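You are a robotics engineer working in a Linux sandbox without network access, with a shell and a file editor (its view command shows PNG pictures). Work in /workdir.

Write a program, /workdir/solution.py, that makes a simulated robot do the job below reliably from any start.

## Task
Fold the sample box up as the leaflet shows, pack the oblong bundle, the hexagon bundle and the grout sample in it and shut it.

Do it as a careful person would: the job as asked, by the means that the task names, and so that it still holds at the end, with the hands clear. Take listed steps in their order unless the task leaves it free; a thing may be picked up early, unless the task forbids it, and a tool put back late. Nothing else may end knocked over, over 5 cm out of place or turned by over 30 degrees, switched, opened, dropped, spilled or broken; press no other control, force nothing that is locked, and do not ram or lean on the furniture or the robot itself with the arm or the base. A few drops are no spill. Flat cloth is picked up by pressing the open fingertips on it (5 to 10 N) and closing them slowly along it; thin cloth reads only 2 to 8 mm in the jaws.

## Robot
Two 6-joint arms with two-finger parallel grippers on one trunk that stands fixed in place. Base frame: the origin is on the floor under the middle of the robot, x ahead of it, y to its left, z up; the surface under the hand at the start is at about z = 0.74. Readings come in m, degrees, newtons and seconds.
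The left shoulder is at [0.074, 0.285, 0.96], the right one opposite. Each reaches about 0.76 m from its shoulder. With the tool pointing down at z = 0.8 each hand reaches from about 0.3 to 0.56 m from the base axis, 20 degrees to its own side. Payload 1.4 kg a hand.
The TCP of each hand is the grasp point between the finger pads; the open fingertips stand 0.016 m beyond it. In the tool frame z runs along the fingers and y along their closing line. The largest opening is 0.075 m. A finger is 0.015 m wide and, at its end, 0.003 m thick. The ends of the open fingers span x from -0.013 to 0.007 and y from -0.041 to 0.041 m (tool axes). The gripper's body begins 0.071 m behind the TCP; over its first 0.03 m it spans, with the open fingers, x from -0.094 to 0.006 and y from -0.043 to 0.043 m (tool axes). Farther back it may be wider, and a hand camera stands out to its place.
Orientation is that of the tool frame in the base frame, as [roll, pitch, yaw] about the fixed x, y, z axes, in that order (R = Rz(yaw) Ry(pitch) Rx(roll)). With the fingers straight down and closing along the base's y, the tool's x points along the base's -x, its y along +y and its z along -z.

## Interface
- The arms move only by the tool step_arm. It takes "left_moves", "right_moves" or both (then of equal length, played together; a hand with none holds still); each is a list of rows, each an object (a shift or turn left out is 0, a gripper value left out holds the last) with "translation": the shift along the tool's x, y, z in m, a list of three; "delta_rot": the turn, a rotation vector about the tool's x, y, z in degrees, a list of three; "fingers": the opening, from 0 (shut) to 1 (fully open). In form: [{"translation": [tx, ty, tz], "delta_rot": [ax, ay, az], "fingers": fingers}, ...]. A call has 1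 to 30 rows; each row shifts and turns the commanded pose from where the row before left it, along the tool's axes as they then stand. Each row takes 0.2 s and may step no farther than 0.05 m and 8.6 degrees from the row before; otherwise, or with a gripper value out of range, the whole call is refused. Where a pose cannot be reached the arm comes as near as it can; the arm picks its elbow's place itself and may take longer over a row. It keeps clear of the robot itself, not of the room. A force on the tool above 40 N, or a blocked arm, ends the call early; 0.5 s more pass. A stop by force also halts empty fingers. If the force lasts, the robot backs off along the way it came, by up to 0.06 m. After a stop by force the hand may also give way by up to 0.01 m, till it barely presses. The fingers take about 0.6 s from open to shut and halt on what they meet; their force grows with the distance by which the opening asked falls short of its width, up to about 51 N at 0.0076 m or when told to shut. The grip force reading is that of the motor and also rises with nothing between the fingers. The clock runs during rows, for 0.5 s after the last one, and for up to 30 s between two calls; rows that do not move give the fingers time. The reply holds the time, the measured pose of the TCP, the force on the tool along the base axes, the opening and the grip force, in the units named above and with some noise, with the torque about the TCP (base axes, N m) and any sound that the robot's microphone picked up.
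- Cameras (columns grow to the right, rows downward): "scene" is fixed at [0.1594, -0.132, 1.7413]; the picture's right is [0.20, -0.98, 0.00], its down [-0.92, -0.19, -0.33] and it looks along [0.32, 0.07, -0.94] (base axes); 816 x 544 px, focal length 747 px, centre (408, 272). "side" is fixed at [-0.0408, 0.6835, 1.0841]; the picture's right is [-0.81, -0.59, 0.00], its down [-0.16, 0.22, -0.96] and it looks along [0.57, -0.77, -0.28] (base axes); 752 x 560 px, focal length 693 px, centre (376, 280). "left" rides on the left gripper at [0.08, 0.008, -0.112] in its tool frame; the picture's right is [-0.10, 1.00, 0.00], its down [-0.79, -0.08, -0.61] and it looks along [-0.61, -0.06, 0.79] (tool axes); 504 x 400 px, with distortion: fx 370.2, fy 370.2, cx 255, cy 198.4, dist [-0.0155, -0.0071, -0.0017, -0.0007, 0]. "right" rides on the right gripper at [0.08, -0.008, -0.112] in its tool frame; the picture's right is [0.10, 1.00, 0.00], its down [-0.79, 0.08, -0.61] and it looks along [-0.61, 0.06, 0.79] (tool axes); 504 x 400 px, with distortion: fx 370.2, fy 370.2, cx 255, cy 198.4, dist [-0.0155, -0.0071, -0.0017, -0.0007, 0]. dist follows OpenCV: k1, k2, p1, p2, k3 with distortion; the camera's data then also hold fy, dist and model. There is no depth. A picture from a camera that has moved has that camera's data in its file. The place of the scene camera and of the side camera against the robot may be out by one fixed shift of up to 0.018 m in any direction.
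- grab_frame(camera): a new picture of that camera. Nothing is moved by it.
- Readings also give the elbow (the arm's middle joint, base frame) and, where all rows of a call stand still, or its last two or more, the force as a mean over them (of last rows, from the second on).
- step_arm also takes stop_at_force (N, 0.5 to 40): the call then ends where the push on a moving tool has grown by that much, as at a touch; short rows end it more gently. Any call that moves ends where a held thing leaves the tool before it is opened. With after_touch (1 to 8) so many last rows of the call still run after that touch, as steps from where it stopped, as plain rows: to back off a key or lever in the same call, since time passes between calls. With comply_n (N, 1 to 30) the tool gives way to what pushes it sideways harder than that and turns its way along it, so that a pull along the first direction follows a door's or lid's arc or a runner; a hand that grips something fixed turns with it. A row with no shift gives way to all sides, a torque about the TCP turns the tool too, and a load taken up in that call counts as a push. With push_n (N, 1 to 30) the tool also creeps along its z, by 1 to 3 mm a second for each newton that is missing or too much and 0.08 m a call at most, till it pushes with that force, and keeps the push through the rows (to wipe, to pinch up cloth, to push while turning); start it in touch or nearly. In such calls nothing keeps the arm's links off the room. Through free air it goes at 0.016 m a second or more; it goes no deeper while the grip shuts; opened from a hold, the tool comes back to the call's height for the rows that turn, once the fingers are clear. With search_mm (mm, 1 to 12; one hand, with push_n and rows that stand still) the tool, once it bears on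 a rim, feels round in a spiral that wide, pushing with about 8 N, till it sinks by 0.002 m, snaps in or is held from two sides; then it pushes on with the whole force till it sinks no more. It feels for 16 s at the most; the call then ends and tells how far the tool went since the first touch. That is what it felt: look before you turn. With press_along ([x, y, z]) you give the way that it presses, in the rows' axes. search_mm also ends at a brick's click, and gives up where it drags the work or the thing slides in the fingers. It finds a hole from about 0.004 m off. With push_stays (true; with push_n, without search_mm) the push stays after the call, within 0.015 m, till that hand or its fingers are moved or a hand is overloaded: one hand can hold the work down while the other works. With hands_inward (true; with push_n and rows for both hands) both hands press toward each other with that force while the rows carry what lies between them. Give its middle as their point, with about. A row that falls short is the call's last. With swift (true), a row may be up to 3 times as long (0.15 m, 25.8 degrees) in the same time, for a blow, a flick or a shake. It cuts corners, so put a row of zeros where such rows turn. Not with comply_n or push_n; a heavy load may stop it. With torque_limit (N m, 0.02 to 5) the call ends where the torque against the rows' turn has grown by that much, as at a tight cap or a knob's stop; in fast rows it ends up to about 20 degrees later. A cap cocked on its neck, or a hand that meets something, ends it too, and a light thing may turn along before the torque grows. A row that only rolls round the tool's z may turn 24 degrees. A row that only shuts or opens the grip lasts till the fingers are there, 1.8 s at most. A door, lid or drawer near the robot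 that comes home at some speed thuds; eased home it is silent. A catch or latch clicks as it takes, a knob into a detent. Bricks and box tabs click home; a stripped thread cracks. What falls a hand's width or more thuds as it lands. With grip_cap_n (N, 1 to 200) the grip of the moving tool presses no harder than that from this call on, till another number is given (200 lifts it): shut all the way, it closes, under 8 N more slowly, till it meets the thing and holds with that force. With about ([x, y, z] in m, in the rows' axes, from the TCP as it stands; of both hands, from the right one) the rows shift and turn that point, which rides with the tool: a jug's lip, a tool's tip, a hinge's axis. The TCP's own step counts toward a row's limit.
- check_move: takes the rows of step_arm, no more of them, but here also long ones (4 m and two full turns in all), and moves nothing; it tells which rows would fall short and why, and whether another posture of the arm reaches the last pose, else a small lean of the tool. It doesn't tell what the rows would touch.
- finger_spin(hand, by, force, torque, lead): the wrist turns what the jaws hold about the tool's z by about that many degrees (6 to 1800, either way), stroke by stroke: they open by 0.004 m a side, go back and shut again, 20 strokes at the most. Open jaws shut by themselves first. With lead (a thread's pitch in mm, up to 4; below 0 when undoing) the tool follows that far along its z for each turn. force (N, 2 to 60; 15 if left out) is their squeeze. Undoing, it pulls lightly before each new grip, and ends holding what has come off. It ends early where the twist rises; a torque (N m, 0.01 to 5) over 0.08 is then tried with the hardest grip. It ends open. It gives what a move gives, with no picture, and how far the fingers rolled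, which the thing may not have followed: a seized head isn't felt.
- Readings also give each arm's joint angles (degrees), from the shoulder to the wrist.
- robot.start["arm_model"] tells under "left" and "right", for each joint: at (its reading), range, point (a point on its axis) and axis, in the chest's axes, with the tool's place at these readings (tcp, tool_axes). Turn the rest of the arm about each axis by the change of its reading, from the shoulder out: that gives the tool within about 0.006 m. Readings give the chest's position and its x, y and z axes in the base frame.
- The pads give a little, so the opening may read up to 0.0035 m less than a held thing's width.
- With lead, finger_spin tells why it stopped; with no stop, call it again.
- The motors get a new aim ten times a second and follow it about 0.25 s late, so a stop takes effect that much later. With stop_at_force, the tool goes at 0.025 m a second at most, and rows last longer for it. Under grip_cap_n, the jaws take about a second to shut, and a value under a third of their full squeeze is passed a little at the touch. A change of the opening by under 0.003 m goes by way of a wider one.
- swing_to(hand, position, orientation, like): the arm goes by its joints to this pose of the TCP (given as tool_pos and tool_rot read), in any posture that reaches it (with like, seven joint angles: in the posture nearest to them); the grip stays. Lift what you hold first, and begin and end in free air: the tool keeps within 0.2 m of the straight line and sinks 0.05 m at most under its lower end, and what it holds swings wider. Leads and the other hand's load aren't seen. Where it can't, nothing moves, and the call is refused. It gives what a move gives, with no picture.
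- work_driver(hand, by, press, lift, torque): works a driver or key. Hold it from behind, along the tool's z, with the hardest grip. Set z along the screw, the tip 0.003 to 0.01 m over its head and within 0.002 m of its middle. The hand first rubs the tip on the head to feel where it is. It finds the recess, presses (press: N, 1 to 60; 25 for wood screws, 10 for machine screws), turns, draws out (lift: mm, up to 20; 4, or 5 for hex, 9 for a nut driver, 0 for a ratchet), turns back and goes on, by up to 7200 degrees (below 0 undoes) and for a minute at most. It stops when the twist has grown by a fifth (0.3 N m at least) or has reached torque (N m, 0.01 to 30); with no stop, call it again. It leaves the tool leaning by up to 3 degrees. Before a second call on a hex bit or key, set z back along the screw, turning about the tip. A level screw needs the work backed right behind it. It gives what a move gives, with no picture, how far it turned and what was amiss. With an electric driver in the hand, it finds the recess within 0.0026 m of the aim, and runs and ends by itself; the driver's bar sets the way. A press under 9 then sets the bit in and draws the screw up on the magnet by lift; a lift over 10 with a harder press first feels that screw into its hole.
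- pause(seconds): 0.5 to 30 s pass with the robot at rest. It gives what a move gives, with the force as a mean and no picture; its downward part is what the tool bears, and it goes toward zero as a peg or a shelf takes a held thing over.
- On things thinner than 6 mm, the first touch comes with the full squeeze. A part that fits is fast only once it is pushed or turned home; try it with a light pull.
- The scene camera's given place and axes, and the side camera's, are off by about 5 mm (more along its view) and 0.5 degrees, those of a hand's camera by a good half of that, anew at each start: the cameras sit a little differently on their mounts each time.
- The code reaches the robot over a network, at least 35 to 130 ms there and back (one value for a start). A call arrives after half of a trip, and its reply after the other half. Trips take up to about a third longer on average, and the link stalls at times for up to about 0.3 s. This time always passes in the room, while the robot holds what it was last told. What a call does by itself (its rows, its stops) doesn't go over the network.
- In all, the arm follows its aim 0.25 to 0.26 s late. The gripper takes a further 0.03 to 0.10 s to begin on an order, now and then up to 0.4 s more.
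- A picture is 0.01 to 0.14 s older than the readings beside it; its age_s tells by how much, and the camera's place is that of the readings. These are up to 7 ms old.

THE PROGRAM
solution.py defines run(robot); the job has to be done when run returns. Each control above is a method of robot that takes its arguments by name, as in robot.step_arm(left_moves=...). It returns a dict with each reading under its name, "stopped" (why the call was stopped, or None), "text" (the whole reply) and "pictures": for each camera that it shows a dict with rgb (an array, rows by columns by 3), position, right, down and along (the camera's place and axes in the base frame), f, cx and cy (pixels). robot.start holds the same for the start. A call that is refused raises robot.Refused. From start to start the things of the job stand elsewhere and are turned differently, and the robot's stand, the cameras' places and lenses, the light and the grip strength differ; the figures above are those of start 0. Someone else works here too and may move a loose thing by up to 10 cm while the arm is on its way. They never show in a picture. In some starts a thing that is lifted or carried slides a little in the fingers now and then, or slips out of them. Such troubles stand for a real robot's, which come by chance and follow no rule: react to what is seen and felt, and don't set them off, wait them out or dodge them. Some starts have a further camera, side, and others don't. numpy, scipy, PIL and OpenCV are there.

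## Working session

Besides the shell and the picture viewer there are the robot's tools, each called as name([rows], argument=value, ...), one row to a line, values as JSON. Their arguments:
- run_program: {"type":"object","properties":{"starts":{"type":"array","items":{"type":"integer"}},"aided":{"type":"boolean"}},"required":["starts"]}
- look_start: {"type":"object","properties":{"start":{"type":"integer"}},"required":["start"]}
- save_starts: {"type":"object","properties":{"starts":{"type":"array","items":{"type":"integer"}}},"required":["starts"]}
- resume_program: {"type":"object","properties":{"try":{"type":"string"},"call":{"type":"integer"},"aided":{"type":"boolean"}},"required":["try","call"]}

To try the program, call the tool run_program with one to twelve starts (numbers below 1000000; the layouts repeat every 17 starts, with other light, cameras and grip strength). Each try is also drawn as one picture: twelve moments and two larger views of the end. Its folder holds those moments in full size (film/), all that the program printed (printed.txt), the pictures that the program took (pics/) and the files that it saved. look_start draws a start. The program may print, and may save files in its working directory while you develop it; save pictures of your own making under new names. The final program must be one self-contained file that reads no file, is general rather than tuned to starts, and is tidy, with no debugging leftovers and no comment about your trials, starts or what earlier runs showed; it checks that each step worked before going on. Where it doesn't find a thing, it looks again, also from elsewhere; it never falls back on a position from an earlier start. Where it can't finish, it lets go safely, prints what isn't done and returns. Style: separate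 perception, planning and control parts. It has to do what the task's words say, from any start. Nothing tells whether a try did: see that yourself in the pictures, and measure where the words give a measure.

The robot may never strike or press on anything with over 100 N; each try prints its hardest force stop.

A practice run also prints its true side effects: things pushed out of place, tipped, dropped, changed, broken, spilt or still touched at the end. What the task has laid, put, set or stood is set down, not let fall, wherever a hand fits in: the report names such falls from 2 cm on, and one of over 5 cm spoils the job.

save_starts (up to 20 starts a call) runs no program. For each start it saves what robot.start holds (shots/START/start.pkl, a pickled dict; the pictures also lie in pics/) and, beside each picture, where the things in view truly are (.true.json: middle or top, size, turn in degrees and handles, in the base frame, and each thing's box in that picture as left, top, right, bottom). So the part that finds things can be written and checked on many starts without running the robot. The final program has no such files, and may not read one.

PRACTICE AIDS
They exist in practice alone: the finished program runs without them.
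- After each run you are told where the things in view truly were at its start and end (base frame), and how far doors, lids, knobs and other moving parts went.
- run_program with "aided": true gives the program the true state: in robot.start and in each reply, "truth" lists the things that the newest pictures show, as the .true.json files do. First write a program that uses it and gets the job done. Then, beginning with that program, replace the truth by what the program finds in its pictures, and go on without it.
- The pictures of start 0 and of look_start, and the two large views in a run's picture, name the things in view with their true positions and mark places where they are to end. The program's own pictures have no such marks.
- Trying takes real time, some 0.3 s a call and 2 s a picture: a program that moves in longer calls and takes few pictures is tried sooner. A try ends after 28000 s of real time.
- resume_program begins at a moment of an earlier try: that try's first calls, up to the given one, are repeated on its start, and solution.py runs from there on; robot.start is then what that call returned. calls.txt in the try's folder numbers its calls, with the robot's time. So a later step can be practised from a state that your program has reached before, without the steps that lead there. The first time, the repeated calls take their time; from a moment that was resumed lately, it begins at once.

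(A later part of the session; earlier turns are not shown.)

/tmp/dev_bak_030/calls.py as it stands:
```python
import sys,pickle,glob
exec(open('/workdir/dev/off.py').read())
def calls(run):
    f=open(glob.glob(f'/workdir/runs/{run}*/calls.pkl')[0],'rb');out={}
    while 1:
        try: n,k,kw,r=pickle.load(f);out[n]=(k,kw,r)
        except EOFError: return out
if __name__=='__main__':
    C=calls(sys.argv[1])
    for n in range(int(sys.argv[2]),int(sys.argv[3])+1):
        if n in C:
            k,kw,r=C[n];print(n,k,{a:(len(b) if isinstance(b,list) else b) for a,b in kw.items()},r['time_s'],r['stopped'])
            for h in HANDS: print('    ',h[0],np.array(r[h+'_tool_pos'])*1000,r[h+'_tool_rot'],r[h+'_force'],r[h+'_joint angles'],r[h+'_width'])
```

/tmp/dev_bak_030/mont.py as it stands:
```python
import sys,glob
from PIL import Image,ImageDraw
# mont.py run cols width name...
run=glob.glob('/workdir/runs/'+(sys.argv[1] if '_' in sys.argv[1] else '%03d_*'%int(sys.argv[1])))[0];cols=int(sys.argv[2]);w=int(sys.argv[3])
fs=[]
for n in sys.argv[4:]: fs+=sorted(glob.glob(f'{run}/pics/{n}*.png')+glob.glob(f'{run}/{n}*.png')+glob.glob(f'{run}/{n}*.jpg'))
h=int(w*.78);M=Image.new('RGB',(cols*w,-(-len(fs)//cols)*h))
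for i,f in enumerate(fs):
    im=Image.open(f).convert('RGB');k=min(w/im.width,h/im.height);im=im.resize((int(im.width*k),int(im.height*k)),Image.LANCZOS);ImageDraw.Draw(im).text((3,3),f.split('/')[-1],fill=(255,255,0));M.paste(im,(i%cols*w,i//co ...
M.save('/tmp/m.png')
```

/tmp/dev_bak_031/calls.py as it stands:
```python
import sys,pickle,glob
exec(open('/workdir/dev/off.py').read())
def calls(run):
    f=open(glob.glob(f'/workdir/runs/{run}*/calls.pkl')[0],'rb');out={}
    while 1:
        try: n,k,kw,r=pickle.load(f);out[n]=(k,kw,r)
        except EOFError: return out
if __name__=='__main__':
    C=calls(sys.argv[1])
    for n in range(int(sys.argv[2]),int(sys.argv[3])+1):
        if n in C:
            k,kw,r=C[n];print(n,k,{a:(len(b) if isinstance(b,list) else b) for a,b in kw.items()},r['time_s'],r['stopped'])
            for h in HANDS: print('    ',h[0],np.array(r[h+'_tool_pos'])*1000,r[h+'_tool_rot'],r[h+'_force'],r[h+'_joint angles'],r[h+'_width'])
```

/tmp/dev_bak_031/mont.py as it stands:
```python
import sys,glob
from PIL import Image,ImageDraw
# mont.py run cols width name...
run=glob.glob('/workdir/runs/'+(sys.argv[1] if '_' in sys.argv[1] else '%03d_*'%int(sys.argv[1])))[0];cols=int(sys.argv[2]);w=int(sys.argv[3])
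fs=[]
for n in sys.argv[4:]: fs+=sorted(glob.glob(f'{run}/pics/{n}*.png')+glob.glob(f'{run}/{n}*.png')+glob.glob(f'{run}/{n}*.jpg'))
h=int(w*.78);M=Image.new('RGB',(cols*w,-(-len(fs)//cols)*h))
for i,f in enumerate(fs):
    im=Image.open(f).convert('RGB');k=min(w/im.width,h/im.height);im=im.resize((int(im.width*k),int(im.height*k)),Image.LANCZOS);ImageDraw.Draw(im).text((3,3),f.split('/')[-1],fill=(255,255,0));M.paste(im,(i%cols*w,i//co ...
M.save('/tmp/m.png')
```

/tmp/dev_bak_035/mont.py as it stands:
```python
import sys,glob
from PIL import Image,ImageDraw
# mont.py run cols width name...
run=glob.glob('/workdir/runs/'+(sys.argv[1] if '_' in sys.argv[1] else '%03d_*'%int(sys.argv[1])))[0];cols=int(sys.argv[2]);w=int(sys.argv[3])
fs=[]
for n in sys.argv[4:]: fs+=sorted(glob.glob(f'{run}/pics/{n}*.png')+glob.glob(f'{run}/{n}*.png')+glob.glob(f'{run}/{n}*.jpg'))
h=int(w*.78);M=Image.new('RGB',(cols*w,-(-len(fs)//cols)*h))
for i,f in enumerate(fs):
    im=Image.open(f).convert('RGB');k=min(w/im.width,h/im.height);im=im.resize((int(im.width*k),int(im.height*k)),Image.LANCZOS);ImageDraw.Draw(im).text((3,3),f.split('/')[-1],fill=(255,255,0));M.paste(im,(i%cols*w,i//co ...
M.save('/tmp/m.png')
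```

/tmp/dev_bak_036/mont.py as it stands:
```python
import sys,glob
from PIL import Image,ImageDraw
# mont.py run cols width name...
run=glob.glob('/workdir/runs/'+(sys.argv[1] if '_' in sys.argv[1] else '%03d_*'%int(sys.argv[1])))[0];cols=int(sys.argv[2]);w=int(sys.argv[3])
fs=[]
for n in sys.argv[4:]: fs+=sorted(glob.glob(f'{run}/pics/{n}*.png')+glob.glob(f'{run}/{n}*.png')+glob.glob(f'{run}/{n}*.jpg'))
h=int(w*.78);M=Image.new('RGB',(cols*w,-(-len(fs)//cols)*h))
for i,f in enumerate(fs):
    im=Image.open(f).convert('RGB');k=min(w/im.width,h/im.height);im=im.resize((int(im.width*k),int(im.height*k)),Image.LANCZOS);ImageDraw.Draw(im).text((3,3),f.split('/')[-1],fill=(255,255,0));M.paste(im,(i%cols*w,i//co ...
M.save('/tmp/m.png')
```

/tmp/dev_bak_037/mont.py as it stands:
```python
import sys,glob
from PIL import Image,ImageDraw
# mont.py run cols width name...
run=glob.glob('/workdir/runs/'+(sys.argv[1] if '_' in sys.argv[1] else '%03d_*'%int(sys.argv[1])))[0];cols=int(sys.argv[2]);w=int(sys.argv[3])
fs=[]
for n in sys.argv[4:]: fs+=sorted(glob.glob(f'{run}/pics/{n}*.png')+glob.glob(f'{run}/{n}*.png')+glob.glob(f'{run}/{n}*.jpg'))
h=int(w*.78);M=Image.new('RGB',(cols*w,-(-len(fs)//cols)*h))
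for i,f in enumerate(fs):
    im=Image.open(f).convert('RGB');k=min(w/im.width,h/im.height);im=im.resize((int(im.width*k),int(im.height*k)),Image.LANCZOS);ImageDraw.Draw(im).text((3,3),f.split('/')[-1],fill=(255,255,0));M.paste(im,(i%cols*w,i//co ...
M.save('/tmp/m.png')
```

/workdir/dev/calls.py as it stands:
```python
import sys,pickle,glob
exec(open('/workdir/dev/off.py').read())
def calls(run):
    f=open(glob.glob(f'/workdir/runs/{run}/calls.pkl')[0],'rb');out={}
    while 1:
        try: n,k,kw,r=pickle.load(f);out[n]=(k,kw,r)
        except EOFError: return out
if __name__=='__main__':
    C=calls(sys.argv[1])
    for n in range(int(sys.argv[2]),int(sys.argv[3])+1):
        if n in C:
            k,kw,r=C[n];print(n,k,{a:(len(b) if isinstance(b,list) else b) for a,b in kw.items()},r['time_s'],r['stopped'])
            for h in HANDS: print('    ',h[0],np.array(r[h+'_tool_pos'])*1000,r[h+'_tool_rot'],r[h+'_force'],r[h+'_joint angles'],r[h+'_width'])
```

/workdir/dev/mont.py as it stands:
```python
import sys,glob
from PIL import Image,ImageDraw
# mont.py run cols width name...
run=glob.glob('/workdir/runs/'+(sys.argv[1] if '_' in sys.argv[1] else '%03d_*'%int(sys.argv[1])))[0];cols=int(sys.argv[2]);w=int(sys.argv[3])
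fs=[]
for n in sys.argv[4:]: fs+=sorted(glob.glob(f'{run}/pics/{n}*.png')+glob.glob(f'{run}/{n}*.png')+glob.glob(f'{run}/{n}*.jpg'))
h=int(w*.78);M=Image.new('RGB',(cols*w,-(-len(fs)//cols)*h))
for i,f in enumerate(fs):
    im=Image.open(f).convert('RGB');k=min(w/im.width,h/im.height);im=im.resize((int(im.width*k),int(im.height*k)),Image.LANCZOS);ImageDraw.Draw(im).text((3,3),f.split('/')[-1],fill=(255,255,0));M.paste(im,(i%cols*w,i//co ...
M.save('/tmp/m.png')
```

```bash
cd /workdir; cat dev/tips.py | head -40; python3 dev/tips.py 050_start129 243 295 r
```

```text
# tips.py run a b hand : fingertips in the believed box frame
import sys,gzip,glob,pickle,re
exec(open('/workdir/dev/calls.py').read().split("if __name__")[0])
run,a,b,h=sys.argv[1],int(sys.argv[2]),int(sys.argv[3]),{'l':'left','r':'right'}[sys.argv[4]]
S=int(run.split('start')[1]);C=calls(run)
fs=sorted(glob.glob(f'/workdir/runs/{run}/w*.pkl.gz'))
rig=rig0(S if S<17 else 0);B=rig.belief
for n in range(a,b+1):
    f=[f for f in fs if int(f[-11:-7])<n][-1];W=pickle.load(gzip.open(f));B.mean=W['after'][0]
    if n in C:
        k,kw,r=C[n];H=rig.hands[h];H.read(r);T=inv(B.box())@rig.tool(h)
        print(n,k[:4],*[(1000*apply(T,[0,s*H.width/2,TIP])).round().astype(int) for s in (-1,1)],'w%.0f'%(1000*H.width),'F',(B.box()[:3,:3].T@H.force).round())
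243 step [-160  -57   90] [-160  -57   90] w0 F [-0. -0. -1.]
244 step [-160  -57   90] [-160  -57   90] w0 F [-0. -0. -1.]
245 step [-166  -58   23] [-166  -58   23] w0 F [-1. -1.  3.]
246 step [-169  -59    8] [-169  -59    8] w0 F [ 1. -1.  1.]
247 step [-144  -60   11] [-144  -60   11] w0 F [-2.  0.  2.]
248 step [-140  -60   21] [-140  -60   21] w0 F [-1.  0. -3.]
249 step [-139  -60   24] [-139  -60   24] w0 F [-3. -0. -3.]
250 step [-138  -60   25] [-138  -60   25] w0 F [-1.  1. -2.]
251 step [-139  -60   26] [-139  -60   26] w0 F [-3.  1. -3.]
252 step [-139  -60   26] [-139  -60   26] w0 F [-3.  0. -2.]
253 step [-139  -60   27] [-139  -60   27] w0 F [-3.  0. -3.]
254 step [-138  -60   27] [-138  -60   27] w0 F [-4.  1. -1.]
255 step [-138  -60   28] [-137  -60   28] w0 F [-6. -0. -2.]
256 step [-137  -61   29] [-137  -61   29] w0 F [-8. -1. -1.]
257 step [-135  -61   31] [-135  -61   31] w0 F [-8. -2.  2.]
258 step [-134  -61   32] [-134  -61   32] w0 F [-9. -2. -0.]
259 step [-133  -61   33] [-133  -61   33] w0 F [-9. -3.  2.]
260 step [-132  -61   34] [-132  -61   35] w0 F [-10.  -2.   1.]
263 step [-159  -59    7] [-159  -59    7] w0 F [ 1. -0. -1.]
264 step [-162  -59   31] [-162  -59   31] w0 F [ 1. -1. -2.]
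265 step [-166  -59   15] [-166  -59   15] w0 F [ 0. -1.  1.]
266 step [-143  -60   18] [-142  -60   18] w0 F [-4.  0.  1.]
267 step [-128  -58   33] [-128  -58   33] w0 F [-1.  0. -3.]
268 step [-131  -59   32] [-131  -59   32] w0 F [-1.  0. -1.]
269 step [-135  -60   30] [-135  -60   30] w0 F [ 1.  1. -3.]
270 step [-136  -60   30] [-136  -60   30] w0 F [ 0. -0. -1.]
271 step [-133  -60   31] [-133  -60   31] w0 F [-2. -1. -1.]
272 step [-131  -60   33] [-131  -60   33] w0 F [-1.  1. -2.]
273 step [-123  -60   36] [-123  -60   37] w0 F [-1. -0. -1.]
274 step [-111  -60   43] [-111  -60   43] w0 F [-1.  0.  1.]
275 step [-106  -59   46] [-106  -59   46] w0 F [-2. -0.  1.]
276 step [-86 -60  52] [-86 -60  52] w0 F [-2.  0.  1.]
277 step [-76 -62  53] [-76 -62  53] w0 F [-0.  1.  0.]
278 step [-72 -64  53] [-72 -64  53] w0 F [-1.  1.  0.]
279 step [-75 -63  51] [-75 -63  51] w0 F [-1.  0.  1.]
280 step [-83 -63  44] [-83 -63  44] w0 F [-1. -0.  1.]
281 step [-87 -63  41] [-87 -63  41] w0 F [-2. -0.  0.]
282 step [-87 -62  37] [-86 -62  37] w0 F [-3. -1.  1.]
283 step [-85 -65  26] [-85 -65  26] w0 F [-2.  0.  1.]
284 step [-81 -65  25] [-81 -65  25] w0 F [-1.  1.  0.]
285 step [-80 -66  23] [-80 -66  23] w0 F [-2.  0.  1.]
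286 step [-76 -66  23] [-76 -66  23] w0 F [-1.  0.  0.]
287 step [-75 -67  18] [-75 -67  18] w0 F [-3.  1.  1.]
288 step [-71 -66  18] [-71 -66  18] w0 F [-3. -0.  2.]
289 step [-69 -66  13] [-69 -66  13] w0 F [-3.  1.  1.]
290 step [-69 -66  10] [-69 -66  11] w0 F [-1. -0.  2.]
291 step [-66 -66  11] [-66 -66  11] w0 F [-1. -0.  2.]
294 paus [-66 -65  11] [-66 -65  11] w0 F [-1.  0. -0.]
295 step [-119  -58   40] [-119  -58   40] w0 F [ 2. -1. -2.]
```

```bash
cd /workdir; cat dev/devj.py; ls runs/050_start129 | tr '\n' ' '
```

```text
def say(o):
    if o is None: return '-'
    R=o.keys[1][:3,:3];return f"{o.hand[0]} c={o.cost:.2f} at={np.round(np.array(o.made_of[1] if isinstance(o.made_of,tuple) else o.made_of)*1000)} tilt={tilt_of(R):.0f} az={np.degrees(np.arctan2(-R[1,2],-R[0,2])):.0f} x={np.degrees(np.arctan2(R[1,0],R[0,0])):.0f}"
import os,glob
Base=Job
class Dev(Base):
    def __init__(s,robot):
        spy=Spy(robot);Base.__init__(s,spy);s.spy=spy;s.seen=[];s.T={}
    def view(s,*a):
        v=Base.view(s,*a);s.seen.append(v);s.T.update(s.spy.fresh);return v
    def look(s,*c):
        s.seen,s.T,before=[],{},(s.belief.mean.copy(),s.belief.cov.copy());Base.look(s,*c);record(s.rig,s.seen,before,s.T)
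    def trace_thing(s,v,n,q,F):
        t=s.spy.fresh.get(n);print('  SPOT',v.name,n[0],'%.2f'%q,(1000*F[:2,3]).round(),t and ((1000*(F[:2,3]-t['centre'][:2])).round(),round(wrap(2*(rotvec(F[:3,:3])[2]-t['yaw']))/2)))
    quiet=('down','nipped','held','outside')
    def check(s,tag):
        if tag in s.quiet: return
        T={}
        if s.spy.start.get('truth') and tag in('tucked','closed','squeezed','pressed','over'):
            for h in HANDS: s.rig.view(h);T.update(s.spy.fresh)
        print('  CHECK',s.spy.n,tag,' '.join(f"{short(k)}={t['now']:.0f}" for k,t in sorted(T.items()) if k in CREASES and abs(t['now']-s.belief.angle(k))>2),s.rig.clicks,*(f'{h[0]}: w={1000*s.rig.hands[h].width:.1f} miss={(1000*s.belief.box()[:3,:3].T@s.rig.miss(h)).round()}' for h in HANDS if s.rig.hands[h].last and s.rig.tool(h)[2,3]<TABLE+.1))
    watch=()
    def trace(s,goal,end,lag,step,h):
        if not s.watch: return
        R=s.belief.box()[:3,:3].T;n=s.spy.n;T={}
        for c in (h,other(h)):
            if all(k in T for k in s.watch): break
            s.rig.view(c);T.update(s.spy.fresh)
        I=lambda v:' '.join('%.0f'%x for x in v)
        print(f'   {n} {goal*1000:.0f}/{end*1000:.0f} at',I(1000*apply(inv(s.belief.box())@s.rig.tool(h),step.at)),'FF',R@step.force,'miss',I(1000*R@s.rig.miss(h,step.at)),'w%.0f'%(1000*s.rig.hands[h].width),'|',I(T.get(k,{}).get('now',np.nan) for k in s.watch))
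    def tuck(s):
        s.watch=('flap','lid','back') if s.spy.start.get('truth') else ()
        try: Base.tuck(s)
        finally: s.watch=()
    def report(s,c,cost,w,h): print('PLAN',s.spy.n,c,'%.2f'%cost,say(w),'|',say(h))
    def ensure(s,what,*a,**k):
        try: Base.ensure(s,what,*a,**k)
        finally: print('DONE',what,s.spy.n,'t=%d'%s.spy.r['time_s'],'cpu=%d'%time.process_time())
Job=Dev
calls.pkl calls.txt film film.png log.txt o0011_left.jpg o0011_right.jpg o0011_scene.jpg o0021_left.jpg o0021_right.jpg o0021_scene.jpg o0034_left.jpg o0034_right.jpg o0034_scene.jpg o0044_left.jpg o0044_right.jpg o0044_scene.jpg o0055_left.jpg o0055_right.jpg o0055_scene.jpg o0065_left.jpg o0065_right.jpg o0065_scene.jpg o0075_left.jpg o0075_right.jpg o0075_scene.jpg o0082_left.jpg o0082_right.jpg o0082_scene.jpg o0087_left.jpg o0087_right.jpg o0087_scene.jpg o0090_left.jpg o0090_scene.jpg o0101_left.jpg o0101_right.jpg o0101_scene.jpg o0114_left.jpg o0114_right.jpg o0114_scene.jpg o0120_left.jpg o0120_right.jpg o0120_scene.jpg o0127_left.jpg o0127_right.jpg o0127_scene.jpg o0160_left.jpg o0160_right.jpg o0160_scene.jpg o0165_left.jpg o0165_right.jpg o0165_scene.jpg o0170_left.jpg o0170_right.jpg o0170_scene.jpg o0180_left.jpg o0180_right.jpg o0180_scene.jpg o0185_left.jpg o0185_right.jpg o0185_scene.jpg o0188_left.jpg o0188_scene.jpg o0200_left.jpg o0200_right.jpg o0200_scene.jpg o0212_left.jpg o0212_right.jpg o0212_scene.jpg o0225_left.jpg o0225_right.jpg o0225_scene.jpg o0231_left.jpg o0231_right.jpg o0231_scene.jpg o0236_left.jpg o0236_right.jpg o0236_scene.jpg o0242_left.jpg o0242_right.jpg o0242_scene.jpg o0302_left.jpg o0302_right.jpg o0302_scene.jpg o0307_left.jpg o0307_right.jpg o0307_scene.jpg o0313_left.jpg o0313_right.jpg o0313_scene.jpg o0375_left.jpg o0375_right.jpg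 o0375_scene.jpg o0381_left.jpg o0381_right.jpg o0381_scene.jpg o0442_left.jpg o0442_right.jpg o0442_scene.jpg o0447_left.jpg o0447_right.jpg o0447_scene.jpg o0453_left.jpg o0453_right.jpg o0453_scene.jpg o0507_left.jpg o0507_right.jpg o0507_scene.jpg o0512_left.jpg o0512_right.jpg o0512_scene.jpg o0518_left.jpg o0518_right.jpg o0518_scene.jpg o0575_left.jpg o0575_right.jpg o0575_scene.jpg o0580_left.jpg o0580_right.jpg o0580_scene.jpg o0586_left.jpg o0586_right.jpg o0586_scene.jpg o0648_left.jpg o0648_right.jpg o0648_scene.jpg pics printed.txt solution.py w0011.pkl.gz w0021.pkl.gz w0034.pkl.gz w0044.pkl.gz w0055.pkl.gz w0065.pkl.gz w0075.pkl.gz w0082.pkl.gz w0087.pkl.gz w0090.pkl.gz w0101.pkl.gz w0114.pkl.gz w0120.pkl.gz w0127.pkl.gz w0160.pkl.gz w0165.pkl.gz w0170.pkl.gz w0180.pkl.gz w0185.pkl.gz w0188.pkl.gz w0200.pkl.gz w0212.pkl.gz w0225.pkl.gz w0231.pkl.gz w0236.pkl.gz w0242.pkl.gz w0302.pkl.gz w0307.pkl.gz w0313.pkl.gz w0375.pkl.gz w0381.pkl.gz w0442.pkl.gz w0447.pkl.gz w0453.pkl.gz w0507.pkl.gz w0512.pkl.gz w0518.pkl.gz w0575.pkl.gz w0580.pkl.gz w0586.pkl.gz w0648.pkl.gz 
```

```bash
cd /workdir; python3 dev/mont.py 050_start129 3 640 o0242_right o0242_left o0242_scene o0307_right o0307_left o0307_scene
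```

```text
(no output)
```

View /tmp/m.png

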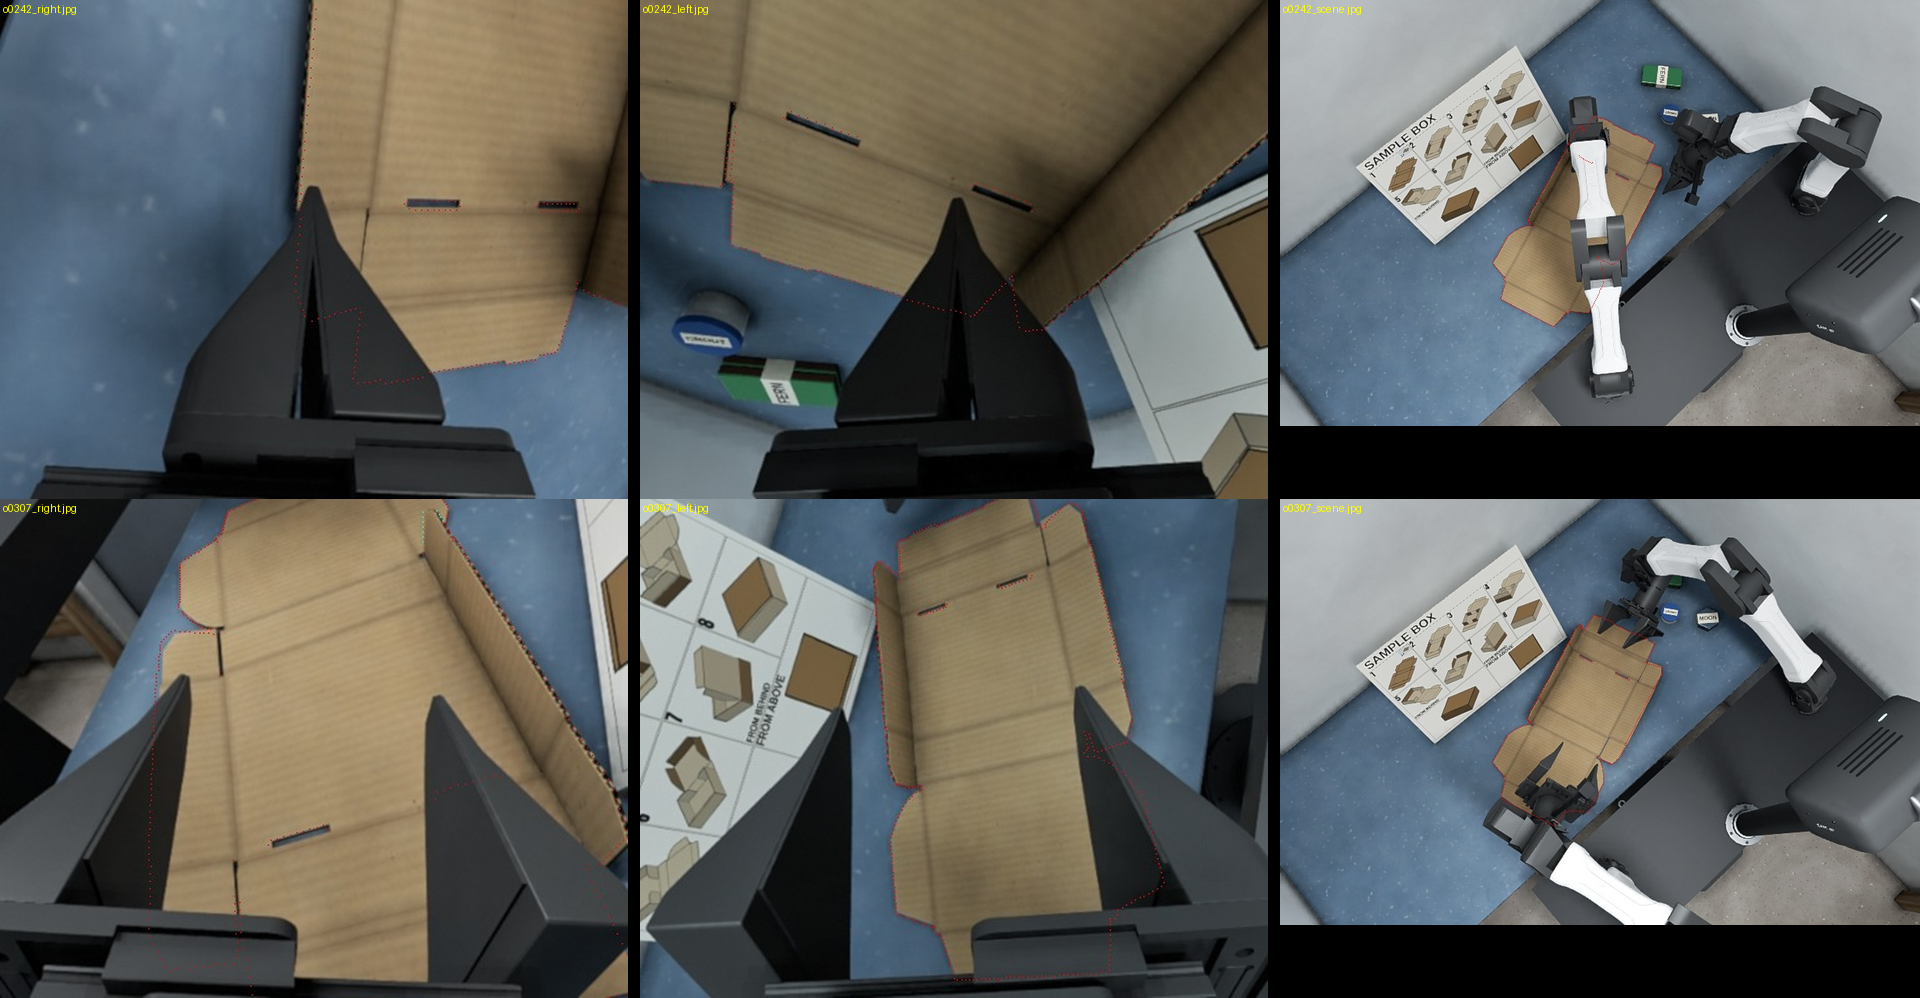

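```bash
cd /workdir; sed -n 1,75p dev/shape.py; ls runs/050_start129/pics | sed -n '1,400p' | tr '\n' ' ' | cut -c1-3000
```

```text
# ----------------------------------------------------------------------------- shapes, as balls (x, y, z, radius)

def finger_balls(width):
    balls = []
    for up, count in ((2.5, 3), (11, 4), (21, 4), (34, 4), (50, 4), (68, 4)):
        thick = 2.3 + 0.16 * up + 0.21 * max(up - 28, 0)
        radius = thick / 2 + 1
        for x in np.linspace(-6 - 0.78 * up + radius, 7.5 + 0.03 * up - radius, count):
            balls += [(x, side * (500 * width + thick / 2), 1000 * TIP - up, radius) for side in (-1, 1)]
    return np.array(balls) / 1000


BODY = np.array([(x, y, -80, 15) for x in (-81, -44, -7) for y in (-32, 0, 32)] +
                [(-85, y, -62, 11) for y in (-30, 0, 30)] +
                [(-44, 0, -105, 33), (-44, 0, -135, 33), (-44, 0, -168, 40),
                 (0, 0, -104, 10), (20, 0, -106, 10), (40, 0, -108, 10), (60, 0, -110, 10), (82, 0, -114, 22)]) / 1000
TRUNK_EDGE = np.array([(x, y, 0.865, 0.035) for x in (0.08, 0.13) for y in np.linspace(-0.42, 0.42, 29)])


def carried(frames, balls):
    centres = np.einsum("nij,kj->nki", frames[:, :3, :3], balls[:, :3]) + frames[:, None, :3, 3]
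    return np.concatenate([centres, np.broadcast_to(balls[:, 3:], (*centres.shape[:2], 1))], 2)


def hand_balls(tools, width):
    return carried(tools, np.vstack([finger_balls(width), BODY]))


def thing_balls(name):
    length, width, height = ITEMS[name] / 2
    return np.array([(x, y, 0, height + 0.002) for x in np.linspace(height - length, length - height, 4)
                     for y in (height - width, width - height)])


def arm_balls(skeleton):
    """Balls along the upper arm, the forearm and the wrist's links."""
    shoulder, elbow, crook, neck, wrist, motor = skeleton.transpose(1, 0, 2)
    links = [(shoulder, elbow, 0.046, 5), (elbow, crook, 0.05, 1), (crook, neck, 0.042, 5), (neck, wrist, 0.04, 2),
             (neck, motor, 0.038, 2)]
    return np.stack([np.column_stack([a + (b - a) * (i + 1) / count, np.full(len(a), radius)])
                     for a, b, radius, count in links for i in range(count)], 1)
000_left.json 000_left.png 000_right.json 000_right.png 000_scene.json 000_scene.png 000_side.json 000_side.png 001_right.json 001_right.png 002_scene.json 002_scene.png 003_left.json 003_left.png 007_right.json 007_right.png 011_left.json 011_left.png 012_right.json 012_right.png 013_scene.json 013_scene.png 014_right.json 014_right.png 022_right.json 022_right.png 023_left.json 023_left.png 024_scene.json 024_scene.png 037_left.json 037_left.png 038_right.json 038_right.png 039_scene.json 039_scene.png 040_right.json 040_right.png 048_right.json 048_right.png 049_left.json 049_left.png 050_scene.json 050_scene.png 061_left.json 061_left.png 062_right.json 062_right.png 063_scene.json 063_scene.png 064_right.json 064_right.png 072_right.json 072_right.png 073_left.json 073_left.png 074_scene.json 074_scene.png 085_right.json 085_right.png 086_left.json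 086_left.png 087_scene.json 087_scene.png 093_left.json 093_left.png 094_right.json 094_right.png 095_scene.json 095_scene.png 099_right.json 099_right.png 100_left.json 100_left.png 101_scene.json 101_scene.png 103_left.json 103_left.png 104_scene.json 104_scene.png 114_left.json 114_left.png 115_right.json 115_right.png 116_scene.json 116_scene.png 129_left.json 129_left.png 130_right.json 130_right.png 131_scene.json 131_scene.png 136_left.json 136_left.png 137_right.json 137_right.png 138_scene.json 138_scene.png 143_right.json 143_right.png 144_left.json 144_left.png 145_scene.json 145_scene.png 179_left.json 179_left.png 180_right.json 180_right.png 181_scene.json 181_scene.png 184_left.json 184_left.png 185_right.json 185_right.png 186_scene.json 186_scene.png 189_right.json 189_right.png 190_left.json 190_left.png 191_scene.json 191_scene.png 200_left.json 200_left.png 201_right.json 201_right.png 202_scene.json 202_scene.png 205_right.json 205_right.png 206_left.json 206_left.png 207_scene.json 207_scene.png 209_left.json 209_left.png 210_scene.json 210_scene.png 221_left.json 221_left.png 222_right.json 222_right.png 223_scene.json 223_scene.png 234_left.json 234_left.png 235_right.json 235_right.png 236_scene.json 236_scene.png 248_left.json 248_left.png 249_right.json 249_right.png 250_scene.json 250_scene.png 254_left.json 254_left.png 255_right.json 255_right.png 256_scene.json 256_scene.png 259_left.json 259_left.png 260_right.json 260_right.png 261_scene.json 261_scene.png 265_right.json 265_right.png 266_left.json 266_left.png 267_scene.json 267_scene.png 287_left.json 287_left.png 288_right.json 288_right.png 319_left.json 319_left.png 320_right.json 320_right.png 328_left.json 328_left.png 329_right.json 329_right.png 330_scene.json 330_scene.png 333_left.json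 333_left.png 334_right.json 334_right.png 335_scene.json 335_scene.png 339_right.json 339_right.png 340_left.json 340_left.png 341_scene.json 341_scene.png 362_left.json 362_left.png 363_right.json 363_right.png 395_left.json 395_left.png 396_right.json 396_right.png 404_left.json 404_left.png 405_right.json 405_right.png 
```

```bash
cd /workdir; grep -n "class Fold" -A95 dev/plan.py
```

```text
236:class Fold:
237-    """A panel that is pushed round or pinched near a place on its free edge."""
238-
239-    def __init__(self, crease, panel, edge, outward, places, depth=0.014, roll=29):
240-        self.crease, self.panel, self.places, self.depth, self.roll = crease, panel, places, depth, roll
241-        self.edge, self.outward = np.array([*edge, 0.0]), np.array([*outward, 0.0])
242-        self.along = np.abs(np.cross(self.outward, Z))
243-        self.family = [n for n, carried in zip(PANELS, EDGES.carried_by[crease]) if carried]
244-
245-    def states(self, now, over, count):
246-        """The creases as the panel is pushed round; those between it and the pushed edge give a little."""
247-        start, between = now[self.crease], self.family[1:self.family.index(self.panel) + 1]
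248-        return [{**now, self.crease: x, **{name: now[name] + 11 * min((x - start) / 15, 1) for name in between}}
249-                for x in np.linspace(start, over, count)]
250-
251-    def corner(self, angles, place):
252-        return apply(panel_frames(angles)[self.panel], self.edge + np.multiply.outer(place, self.along))
253-
254-    def berth(self, angles):
255-        """How far outside the edge the fingers come down, and from how high: the lid's flap may hang over it."""
256-        edge = self.corner(angles, 0.0)
257-        end = FOLDS["flap"].corner(angles, 0.0) if self.panel == "lid" else edge
258-        return 0.011 + 1.3 * max((end - edge) @ self.outward + 0.006 * (self.panel == "lid"), 0), max(end[2] + 0.025, HOVER)
259-
260-    def at_edge(self, axes, angles, place, depth):
261-        """Fingertip places that bring the fingers' side against the edge, with their end this far below it."""
262-        corner = self.corner(angles, place)
263-        return corner - (1 - self.along) * leading(axes, -self.outward, min(depth, max(corner[..., 2].min() - 0.001, 0)))
264-
265-    def on_face(self, axes, angles, place, depth, tips=None):
266-        """Fingertip places that touch the outer face; or, for given places, how deep they would sink into it."""
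267-        frame, ring = panel_frames(angles)[self.panel], PANELS[self.panel][3]
268-        spot = self.edge - depth * self.outward + np.multiply.outer(place, self.along) if tips is None else \
269-            apply(inv(frame), tips)
270-        points = np.einsum("nij,mj->nmi", frame[:3, :3].T @ axes, SHUT_FINGERS) + spot[:, None]
271-        over = ((points[..., :2] > ring.min(0) + 0.001) & (points[..., :2] < ring.max(0) - 0.001)).all(2)
272-        over &= (points - self.edge) @ self.outward < -0.001
273-        sunk = np.where(over, points[..., 2], -1).max(1)
274-        return apply(frame, spot - sunk[:, None] * Z) if tips is None else sunk
275-
276-    def tips(self, axes, angles, place, depth):
277-        """Fingertip places that touch the panel without sliding on it as it turns."""
278-        face = self.on_face(axes, angles, place, depth)
279-        if (panel_frames(angles)[self.panel][:3, :3] @ self.outward) @ self.outward < -0.2:
280-            return face
281-        edge = self.at_edge(axes, angles, place, depth)
282-        return np.where((self.on_face(axes, angles, place, depth, edge) > 0.001)[:, None], face, edge)
283-
284-    def normal(self, angles):
285-        return panel_frames(angles)[self.panel][:3, 2]
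286-
287-    def ramp(self, axes):
288-        """By how many degrees the fingers' leading side slopes up under a low edge."""
289-        low, high = (leading(axes, -self.outward, up) for up in (0.006, 0.02))
290-        return np.degrees(np.arctan2((high - low) @ self.outward, 0.014))
291-
292-    def push(self, angles, rest, ramp):
293-        """The force that holds the panel at these angles, no steeper than friction on the fingers allows."""
294-        way, steepest = self.normal(angles), np.radians(ramp + 20)
295-        if way[2] > np.sin(steepest):
296-            way = np.sin(steepest) * Z - np.cos(steepest) * self.outward
297-        frames, (_, point, axis, _) = panel_frames(angles), PANELS[self.crease]
298-        arm = apply(frames[self.panel], self.edge - self.depth / 2 * self.outward) - apply(frames[self.crease], [*point, 0])
299-        lever = np.cross(arm, way) @ frames[self.crease][:3, :3] @ axis
300-        return way * crease_moment(self.crease, angles[self.crease], rest) / max(lever, 0.02)
301-
302-
303-FOLDS = {"flap": Fold("flap", "flap", (0, FLAP_END), (0, 1), (-0.045, 0, 0.045)),
304-         "front": Fold("front", "inner", (0, INNER_END), (0, -1), (-0.015, 0.015), 0.016, 34),
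305-         "back": Fold("back", "lid", (0, FLAP_V + CARD / 2), (0, 1), (-0.05, 0, 0.05), 0.022)}
306-for _side, _s in (("near", -1), ("far", 1)):
307-    FOLDS[_side] = Fold(_side, _side, (_s * (HALF_U + WALL), 0), (_s, 0), (-0.055, 0, 0.055), 0.016)
308-    _name = _side + " wing"
309-    FOLDS[_name] = Fold(_name, _name, (_s * WING_END, 0), (_s, 0), (0.2, 0.225, 0.248), 0.012)
310-    for _name, _t in ((_side + " front ear", -1), (_side + " back ear", 1)):
311-        FOLDS[_name] = Fold(_name, _name, (_s * 0.141, 0), (_s, 0), (_t * 0.108, _t * 0.116))
312-
313-
314-def holders(scene, spots, states, workers):
315-    """Ways for the workers' other hand to press the box onto the table at one of these places."""
316-    hands = [hand for hand in HANDS if any(worker.hand != hand for worker in workers)]
317-    spots = at_height(spots, CARD)
318-    spots = spots[scene.on_table(apply(scene.box, spots)) > 0.02]
319-    axes, tips = np.repeat(HOLDS, len(spots), 0), np.tile(spots, (len(HOLDS), 1))
320-    lowest = np.repeat(np.einsum("nj,mj->nm", HOLDS[:, 2], SHUT_FINGERS).min(1), len(spots))
321-    down = tool_poses(axes, tips - lowest[:, None] * Z)
322-    keys = np.stack([raised(down, HOVER)] + [down] * len(states), 1)
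323-    checks = [(0, None, ())] + [(0, angles, ("table",)) for angles in states]
324-    found = options(scene, keys, checks, (tilt_of(axes) / 45) ** 2, tips, hands, count=90, tried=320, presses=[(-1, HOLD_PRESS)])
325-    for option in found:
326-        strained = scene.arms[option.hand].strained(scene.box @ option.keys[1:2], -HOLD_PRESS * Z)
327-        option.commands = np.array([option.keys[0], option.keys[1], inv(scene.box) @ strained[0]])
328-        option.balls = np.vstack([option.balls[:2 * len(option.balls) // len(checks)],
329-                                  scene.balls(option.hand, strained, 0)[0, FINGER_BALLS:]])
330-    return found
331-
```

```bash
cd /workdir; cat dev/track.py; cat dev/devh.py | head -70
```

```text
# ----------------------------------------------------------------------------- perception: keeping track of the box

class Evidence:
    """What a view says about the box's shape: where it shows card, where something else, and where lines."""

    def __init__(self, belief, view):
        self.view, self.shrink = view, 2
        self.kind, self.table = (cv2.resize(np.float32(image), None, fx=1 / self.shrink, fy=1 / self.shrink, interpolation=cv2.INTER_AREA)
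                                 for image in (view.kind, view.table))
        self.lines = cv2.GaussianBlur(np.clip(view.lines / 0.035 - 0.8, -0.5, 1) * (view.lines > 0), (0, 0), 1.2)
        scale = view.f * 0.001 / np.linalg.norm(belief.camera(view)[:3, 3] - belief.box()[:3, 3])
        self.area = (self.shrink / scale) ** 2

    def masks(self, camera, frames, moving):
        """The box's silhouette for each of many sets of frames, between which only some panels differ."""
        corners = [self.view.project(camera, ring @ frame[:, :3, :3].transpose(0, 2, 1) + frame[:, None, :3, 3])
                   for ring, frame in zip(EDGES.corners, frames)]
        corners = [(np.int32(16 * ((pixels + 0.5) / self.shrink - 0.5)), depth.max(1) > 0.03) for pixels, depth in corners]

        def draw(mask, panels, k):
            for pixels, ahead in (corners[i] for i in np.flatnonzero(panels)):
                if ahead[k]:
                    cv2.fillConvexPoly(mask, cv2.convexHull(pixels[k]), 1, shift=4)
            return mask

        still = draw(np.zeros(self.kind.shape, np.uint8), ~moving, 0)
        return (draw(still.copy(), moving, k) for k in range(frames.shape[1]))

    def misfit(self, belief):
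        """The area (square mm) in which the box is expected and something else is seen."""
        mask, = self.masks(belief.camera(self.view), belief.frames(belief.mean[None]), EDGES.family(()))
        return self.area * (cv2.erode(mask, np.ones((3, 3))) * self.table).sum()

    def scores(self, camera, frames, moving, lines=True):
        """How well each of many shapes fits, roughly as log odds."""
        scores = np.array([cv2.mean(self.kind, mask)[0] * cv2.countNonZero(mask) for mask in self.masks(camera, frames, moving)])
        scores *= self.area / 130
        if lines:
            index = np.flatnonzero(EDGES.free & moving[EDGES.panel])[::2]
            F = frames[EDGES.panel[index]]
            points = (F[..., :3, :] @ np.column_stack([at_height(EDGES.point[index], CARD / 2), np.ones(len(index))])[:, None, :, None])
            points = points[..., 0].transpose(1, 0, 2)
            pixels, depth = self.view.project(camera, points)
            found = self.view.sample(self.lines, pixels, 0) * (depth > 0.03) * (points[..., 2] > TABLE + 0.009)
            some = np.abs(found).max(0) > 0
            share = EDGES.first_hits(frames, camera[:3, 3], points[:, some], EDGES.panel[index][some], (CARD / 2,))[1]
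            scores += 0.5 * (found[:, some] * (share > 0.99)).sum(1)
        return scores


def doubt(off, spread):
    """Log odds against being so far off what was expected; surprises do happen."""
    return 2.5 * np.log1p((off / spread) ** 2 / 4)


def scan_creases(belief, sights, creases):
    """Turn these creases, one at a time and with their neighbours, to where the box fits all views best."""
    cameras, x = [belief.camera(sight.view) for sight in sights], belief.mean.copy()
    at = {crease: belief.part[crease].start for crease in creases}
    index, spreads = list(at.values()), {}
    prior = np.sqrt(np.diag(belief.cov))[index]
    ways = [{crease: 1} for crease in creases] + [{PANELS[c][0]: k, c: -1} for c in creases if c in CHAINED and PANELS[c][0] in creases for k in (0.25, 0.5)]
    for round_ in range(3):
        before = x.copy()
        for way in ways:
            lead, size = max(way, key=lambda name: abs(way[name])), 1.2 if {"back", "lid"} & set(way) else 2.5
            reach = np.arange(1, 9) * size
            steps = np.r_[0, reach, -reach] if round_ or len(way) > 1 else np.r_[0, reach, -reach, np.arange(-60, 150, 1.6 * size) - x[at[lead]]]
            trials = np.tile(x, (len(steps), 1))
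            for name, share in way.items():
                trials[:, at[name]] += share * steps
            frames = belief.frames(trials)
            scores = sum(sight.scores(camera, frames, EDGES.family(way)) for sight, camera in zip(sights, cameras))
            scores -= doubt((trials - belief.mean)[:, index], prior).sum(1) + 1e3 * ~possible(frames)
            x = trials[scores.argmax()]
            if len(way) == 1:
                odds = np.exp(scores - scores.max())
                spreads[lead] = np.sqrt(odds @ (steps - steps[scores.argmax()]) ** 2 / odds.sum())
        if np.abs(x - before).max() < 2:
            break
    for crease, old in zip(creases, prior):
        if spreads[crease] < 0.6 * min(old, 11) or abs(x[at[crease]] - belief.angle(crease)) > old:
            belief.reset(crease, x[at[crease]], max(spreads[crease], SURE))


def possible(frames):
    """Which shapes keep above the table."""
    heights = [(ring @ frame[:, 2, :3].T + frame[:, 2, 3]).min(0) for ring, frame in zip(EDGES.corners, frames)]
    low = np.min(heights, 0)
    return low > min(low[0], TABLE) - 0.004


def search_anew(belief, sights, names, spreads):
    """Find the box's place, or a run of its creases, anew, far from where they were."""
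    cameras, random = [belief.camera(sight.view) for sight in sights], np.random.default_rng(0)
    best, index = belief.mean[None], np.r_[tuple(belief.part[name] for name in names)]
    moving = ~EDGES.family(()) if "box" in names else EDGES.family(names)
    for count, share in ((300, 1), (150, 0.35), (100, 0.12), (60, 0.05), (60, 0.025)):
        trials = best[np.arange(count) % len(best)]
        trials[len(best):, index] += share * random.normal(size=(count - len(best), len(index))) * spreads
        frames = belief.frames(trials)
        scores = sum(sight.scores(camera, frames, moving, False) for sight, camera in zip(sights, cameras))
        best = trials[np.argsort(1e3 * ~possible(frames) - scores)[:4]]
    for name in names:
        belief.reset(name, belief.get(name, best[0]), [6, 6, 2] if name == "box" else 5)


CHAIN, LID_CHAIN = ("front", "top", "inner"), ("back", "lid", "flap")
SURE, MISFIT, CHAINED = 2.5, 700, CHAIN[1:] + LID_CHAIN[1:]


def follow_box(belief, views):
    """Update the belief from views taken together. Tells how far the box, as now believed, is at odds with them (over 1: too far).
    A lifted lid may have bent at its own crease in place of the back wall's, so that is tried too."""
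    sights = [Evidence(belief, view) for view in views]
    for crease in belief.springy():
        belief.loosen(crease, 0.5 * (belief.spread(crease) < 2))
    prior = belief.mean.copy(), belief.cov.copy()

    def fit(search, traded=0.0):
        belief.mean, belief.cov = prior[0].copy(), prior[1].copy()
        if traded:
            back, lid = belief.angle("back"), belief.angle("lid")
            belief.reset("back", back - traded * back, 7)
            belief.reset("lid", lid + 1.15 * traded * back, 7)
        if search:
            belief.loosen("box", [6, 6, 2])
            for crease in belief.springy():
                belief.loosen(crease, 4)
        if search == 2:
            for chain in (CHAIN, LID_CHAIN):
                if chain[0] in belief.springy():
                    search_anew(belief, sights, chain, 28)
        if search == 3:
            search_anew(belief, sights, ["box"], [55, 55, 16])
        unsure, cov = belief.unsure(SURE + 0.4), belief.cov.copy()
        if unsure:
            for view in views:
                fit_box(belief, view, unsure, 25)
            belief.cov = cov
            scan_creases(belief, sights, unsure)
        borne, belied = np.transpose([fit_box(belief, view, belief.unsure(6)) for view in views])
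        amiss = max(np.max(belied / (borne + 40)) / 0.2, max(sight.misfit(belief) for sight in sights) / MISFIT)
        return borne.sum() - belied.sum() - 20 * min(search, 2) - 20 * (traded > 0), amiss, belief.mean, belief.cov, (borne, belied)

    either = {"back", "lid"} <= set(belief.unsure(3.2)) and 12 < belief.angle("back") < 60
    fits = [max((fit(0, traded) for traded in ((0, 0.4, 0.8) if either else (0,))), key=lambda fit: fit[0])]
    while len(fits) < 4 and max(fits, key=lambda fit: fit[0])[1] > 1:
        fits.append(fit(len(fits)))
    _, amiss, belief.mean, belief.cov, seen = max(fits, key=lambda fit: fit[0])
    TRACE(amiss, seen, len(fits))
    return amiss

import pickle, time, gzip
np.set_printoptions(precision=1,suppress=True,linewidth=200)
LOG=open('log.txt','w',buffering=1)
def print(*a): LOG.write(' '.join(map(str,a))+'\n')
TN={'front wall':'front','wall top':'top','inner wall':'inner','back wall':'back','lid flap':'flap','lid':'lid'}
for a,b in(('left','near'),('right','far')): TN.update({a+' side':b,a+' front ear':b+' front ear',a+' back ear':b+' back ear',a+' lid wing':b+' wing'})
CALLS=open('calls.pkl','wb')
class Spy:
    """dev wrapper: counts calls, keeps truth and a record"""
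    def __init__(s,robot):
        s.robot=robot;s.start=robot.start;s.Refused=robot.Refused;s.n=0;s.T={};s.fresh={};s.r=robot.start;s.note(robot.start);s.rig=None;s.pics=0
    def note(s,r):
        s.fresh={}
        for t in r.get('truth') or []:
            n=t['name'].replace('sample box ','');s.T[TN.get(n,n)]=t;s.fresh[TN.get(n,n)]=t
    def __getattr__(s,k):
        def f(**kw):
            r=getattr(s.robot,k)(**kw);s.n+=1
            if r.get('pictures'): s.note(r)
            if 'time_s' in r: s.r=r;pickle.dump((s.n,k,kw,{a:b for a,b in r.items() if a not in('pictures','text')}),CALLS);CALLS.flush()
            known=('time_s','tool_pos','tool_rot','force','torque','width','joint','elbow','chest','taken','stops so far','hardest press','head pan')
            extra=[l for l in r['text'].split('\n') if not any(k in l.split(':')[0] for k in known)]
            if k=='check_move' and 'fall short' not in r['text']: extra=[]
            if extra or r.get('stopped'): print('  >>',s.n,extra)
            return r
        return f
def status(rig,tag='',*hands):
    B=inv(rig.belief.box())
    for h in hands or HANDS:
        H=rig.hands[h]
        if H.last is None: continue
        print(f"{rig.robot.n} t={rig.robot.r['time_s']} {tag} {h[0]} tip",1000*apply(B@rig.tool(h),[0,0,TIP]),'miss',1000*B[:3,:3]@rig.miss(h),'dq',H.aimed-H.joints,'F',B[:3,:3]@H.force,'w %.1f'%(1000*H.width))
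def overlay(belief,view):
    im=view.rgb.copy();o=Outline(belief,view,belief.mean,~EDGES.family(()))
    for p,r in zip(o.pixels,o.rim): cv2.circle(im,tuple(np.round(p).astype(int).tolist()),0,(255,0,0) if r else (0,255,255),-1)
    return im
LAST=[]
def TRACE(*a): LAST[:]=a
short=lambda c:''.join(w[0] for w in c.split()) if ' ' in c else c
def record(rig,views,before,T):
    spy=rig.robot;b=rig.belief
    for v in views: cv2.imwrite(f'o{spy.n:04d}_{v.name}.jpg',overlay(b,v)[...,::-1],[cv2.IMWRITE_JPEG_QUALITY,92])
    pickle.dump(dict(views=[{**{k:x for k,x in v.__dict__.items() if k in('name','joints','rgb','given','f','centre','focal','dist','size')},'kind':np.int8(v.kind),'table':v.table,'cast':rig.casts[v.name][1]} for v in views],before=before,after=(b.mean,b.cov),truth=T,locked=set(b.locked),mounts=b.mounts),gzip.open(f'w{spy.n:04d}.pkl.gz','wb',1))
    t=T.get('sample box');box=''
    if t:
        e=b.get('box')-[*1000*np.array(t['centre'][:2]),t['yaw']];box='box %d %d %d'%tuple(np.round(e))+(' TILT %d'%t['tilt'] if t['tilt']>1 else '')
    ang=' '.join(f"{short(c)}={b.angle(c):.0f}"+(f"/{T[c]['now']:.0f}" if c in T else '')+('~%d'%b.spread(c)[0] if b.spread(c)>5 else '') for c in CREASES if before[1][b.part[c],b.part[c]]>2.9**2 or c in T and abs(T[c]['now']-b.angle(c))>(6 if c in b.locked else 4))
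    print(spy.n,'LOOK',''.join(v.name[0] for v in views),' '.join('%d-%d'%p for p in zip(*LAST[1])),('AMISS %.1f'%LAST[0] if LAST[0]>1 else '')+'*'*(LAST[2]-1),box,ang)
```

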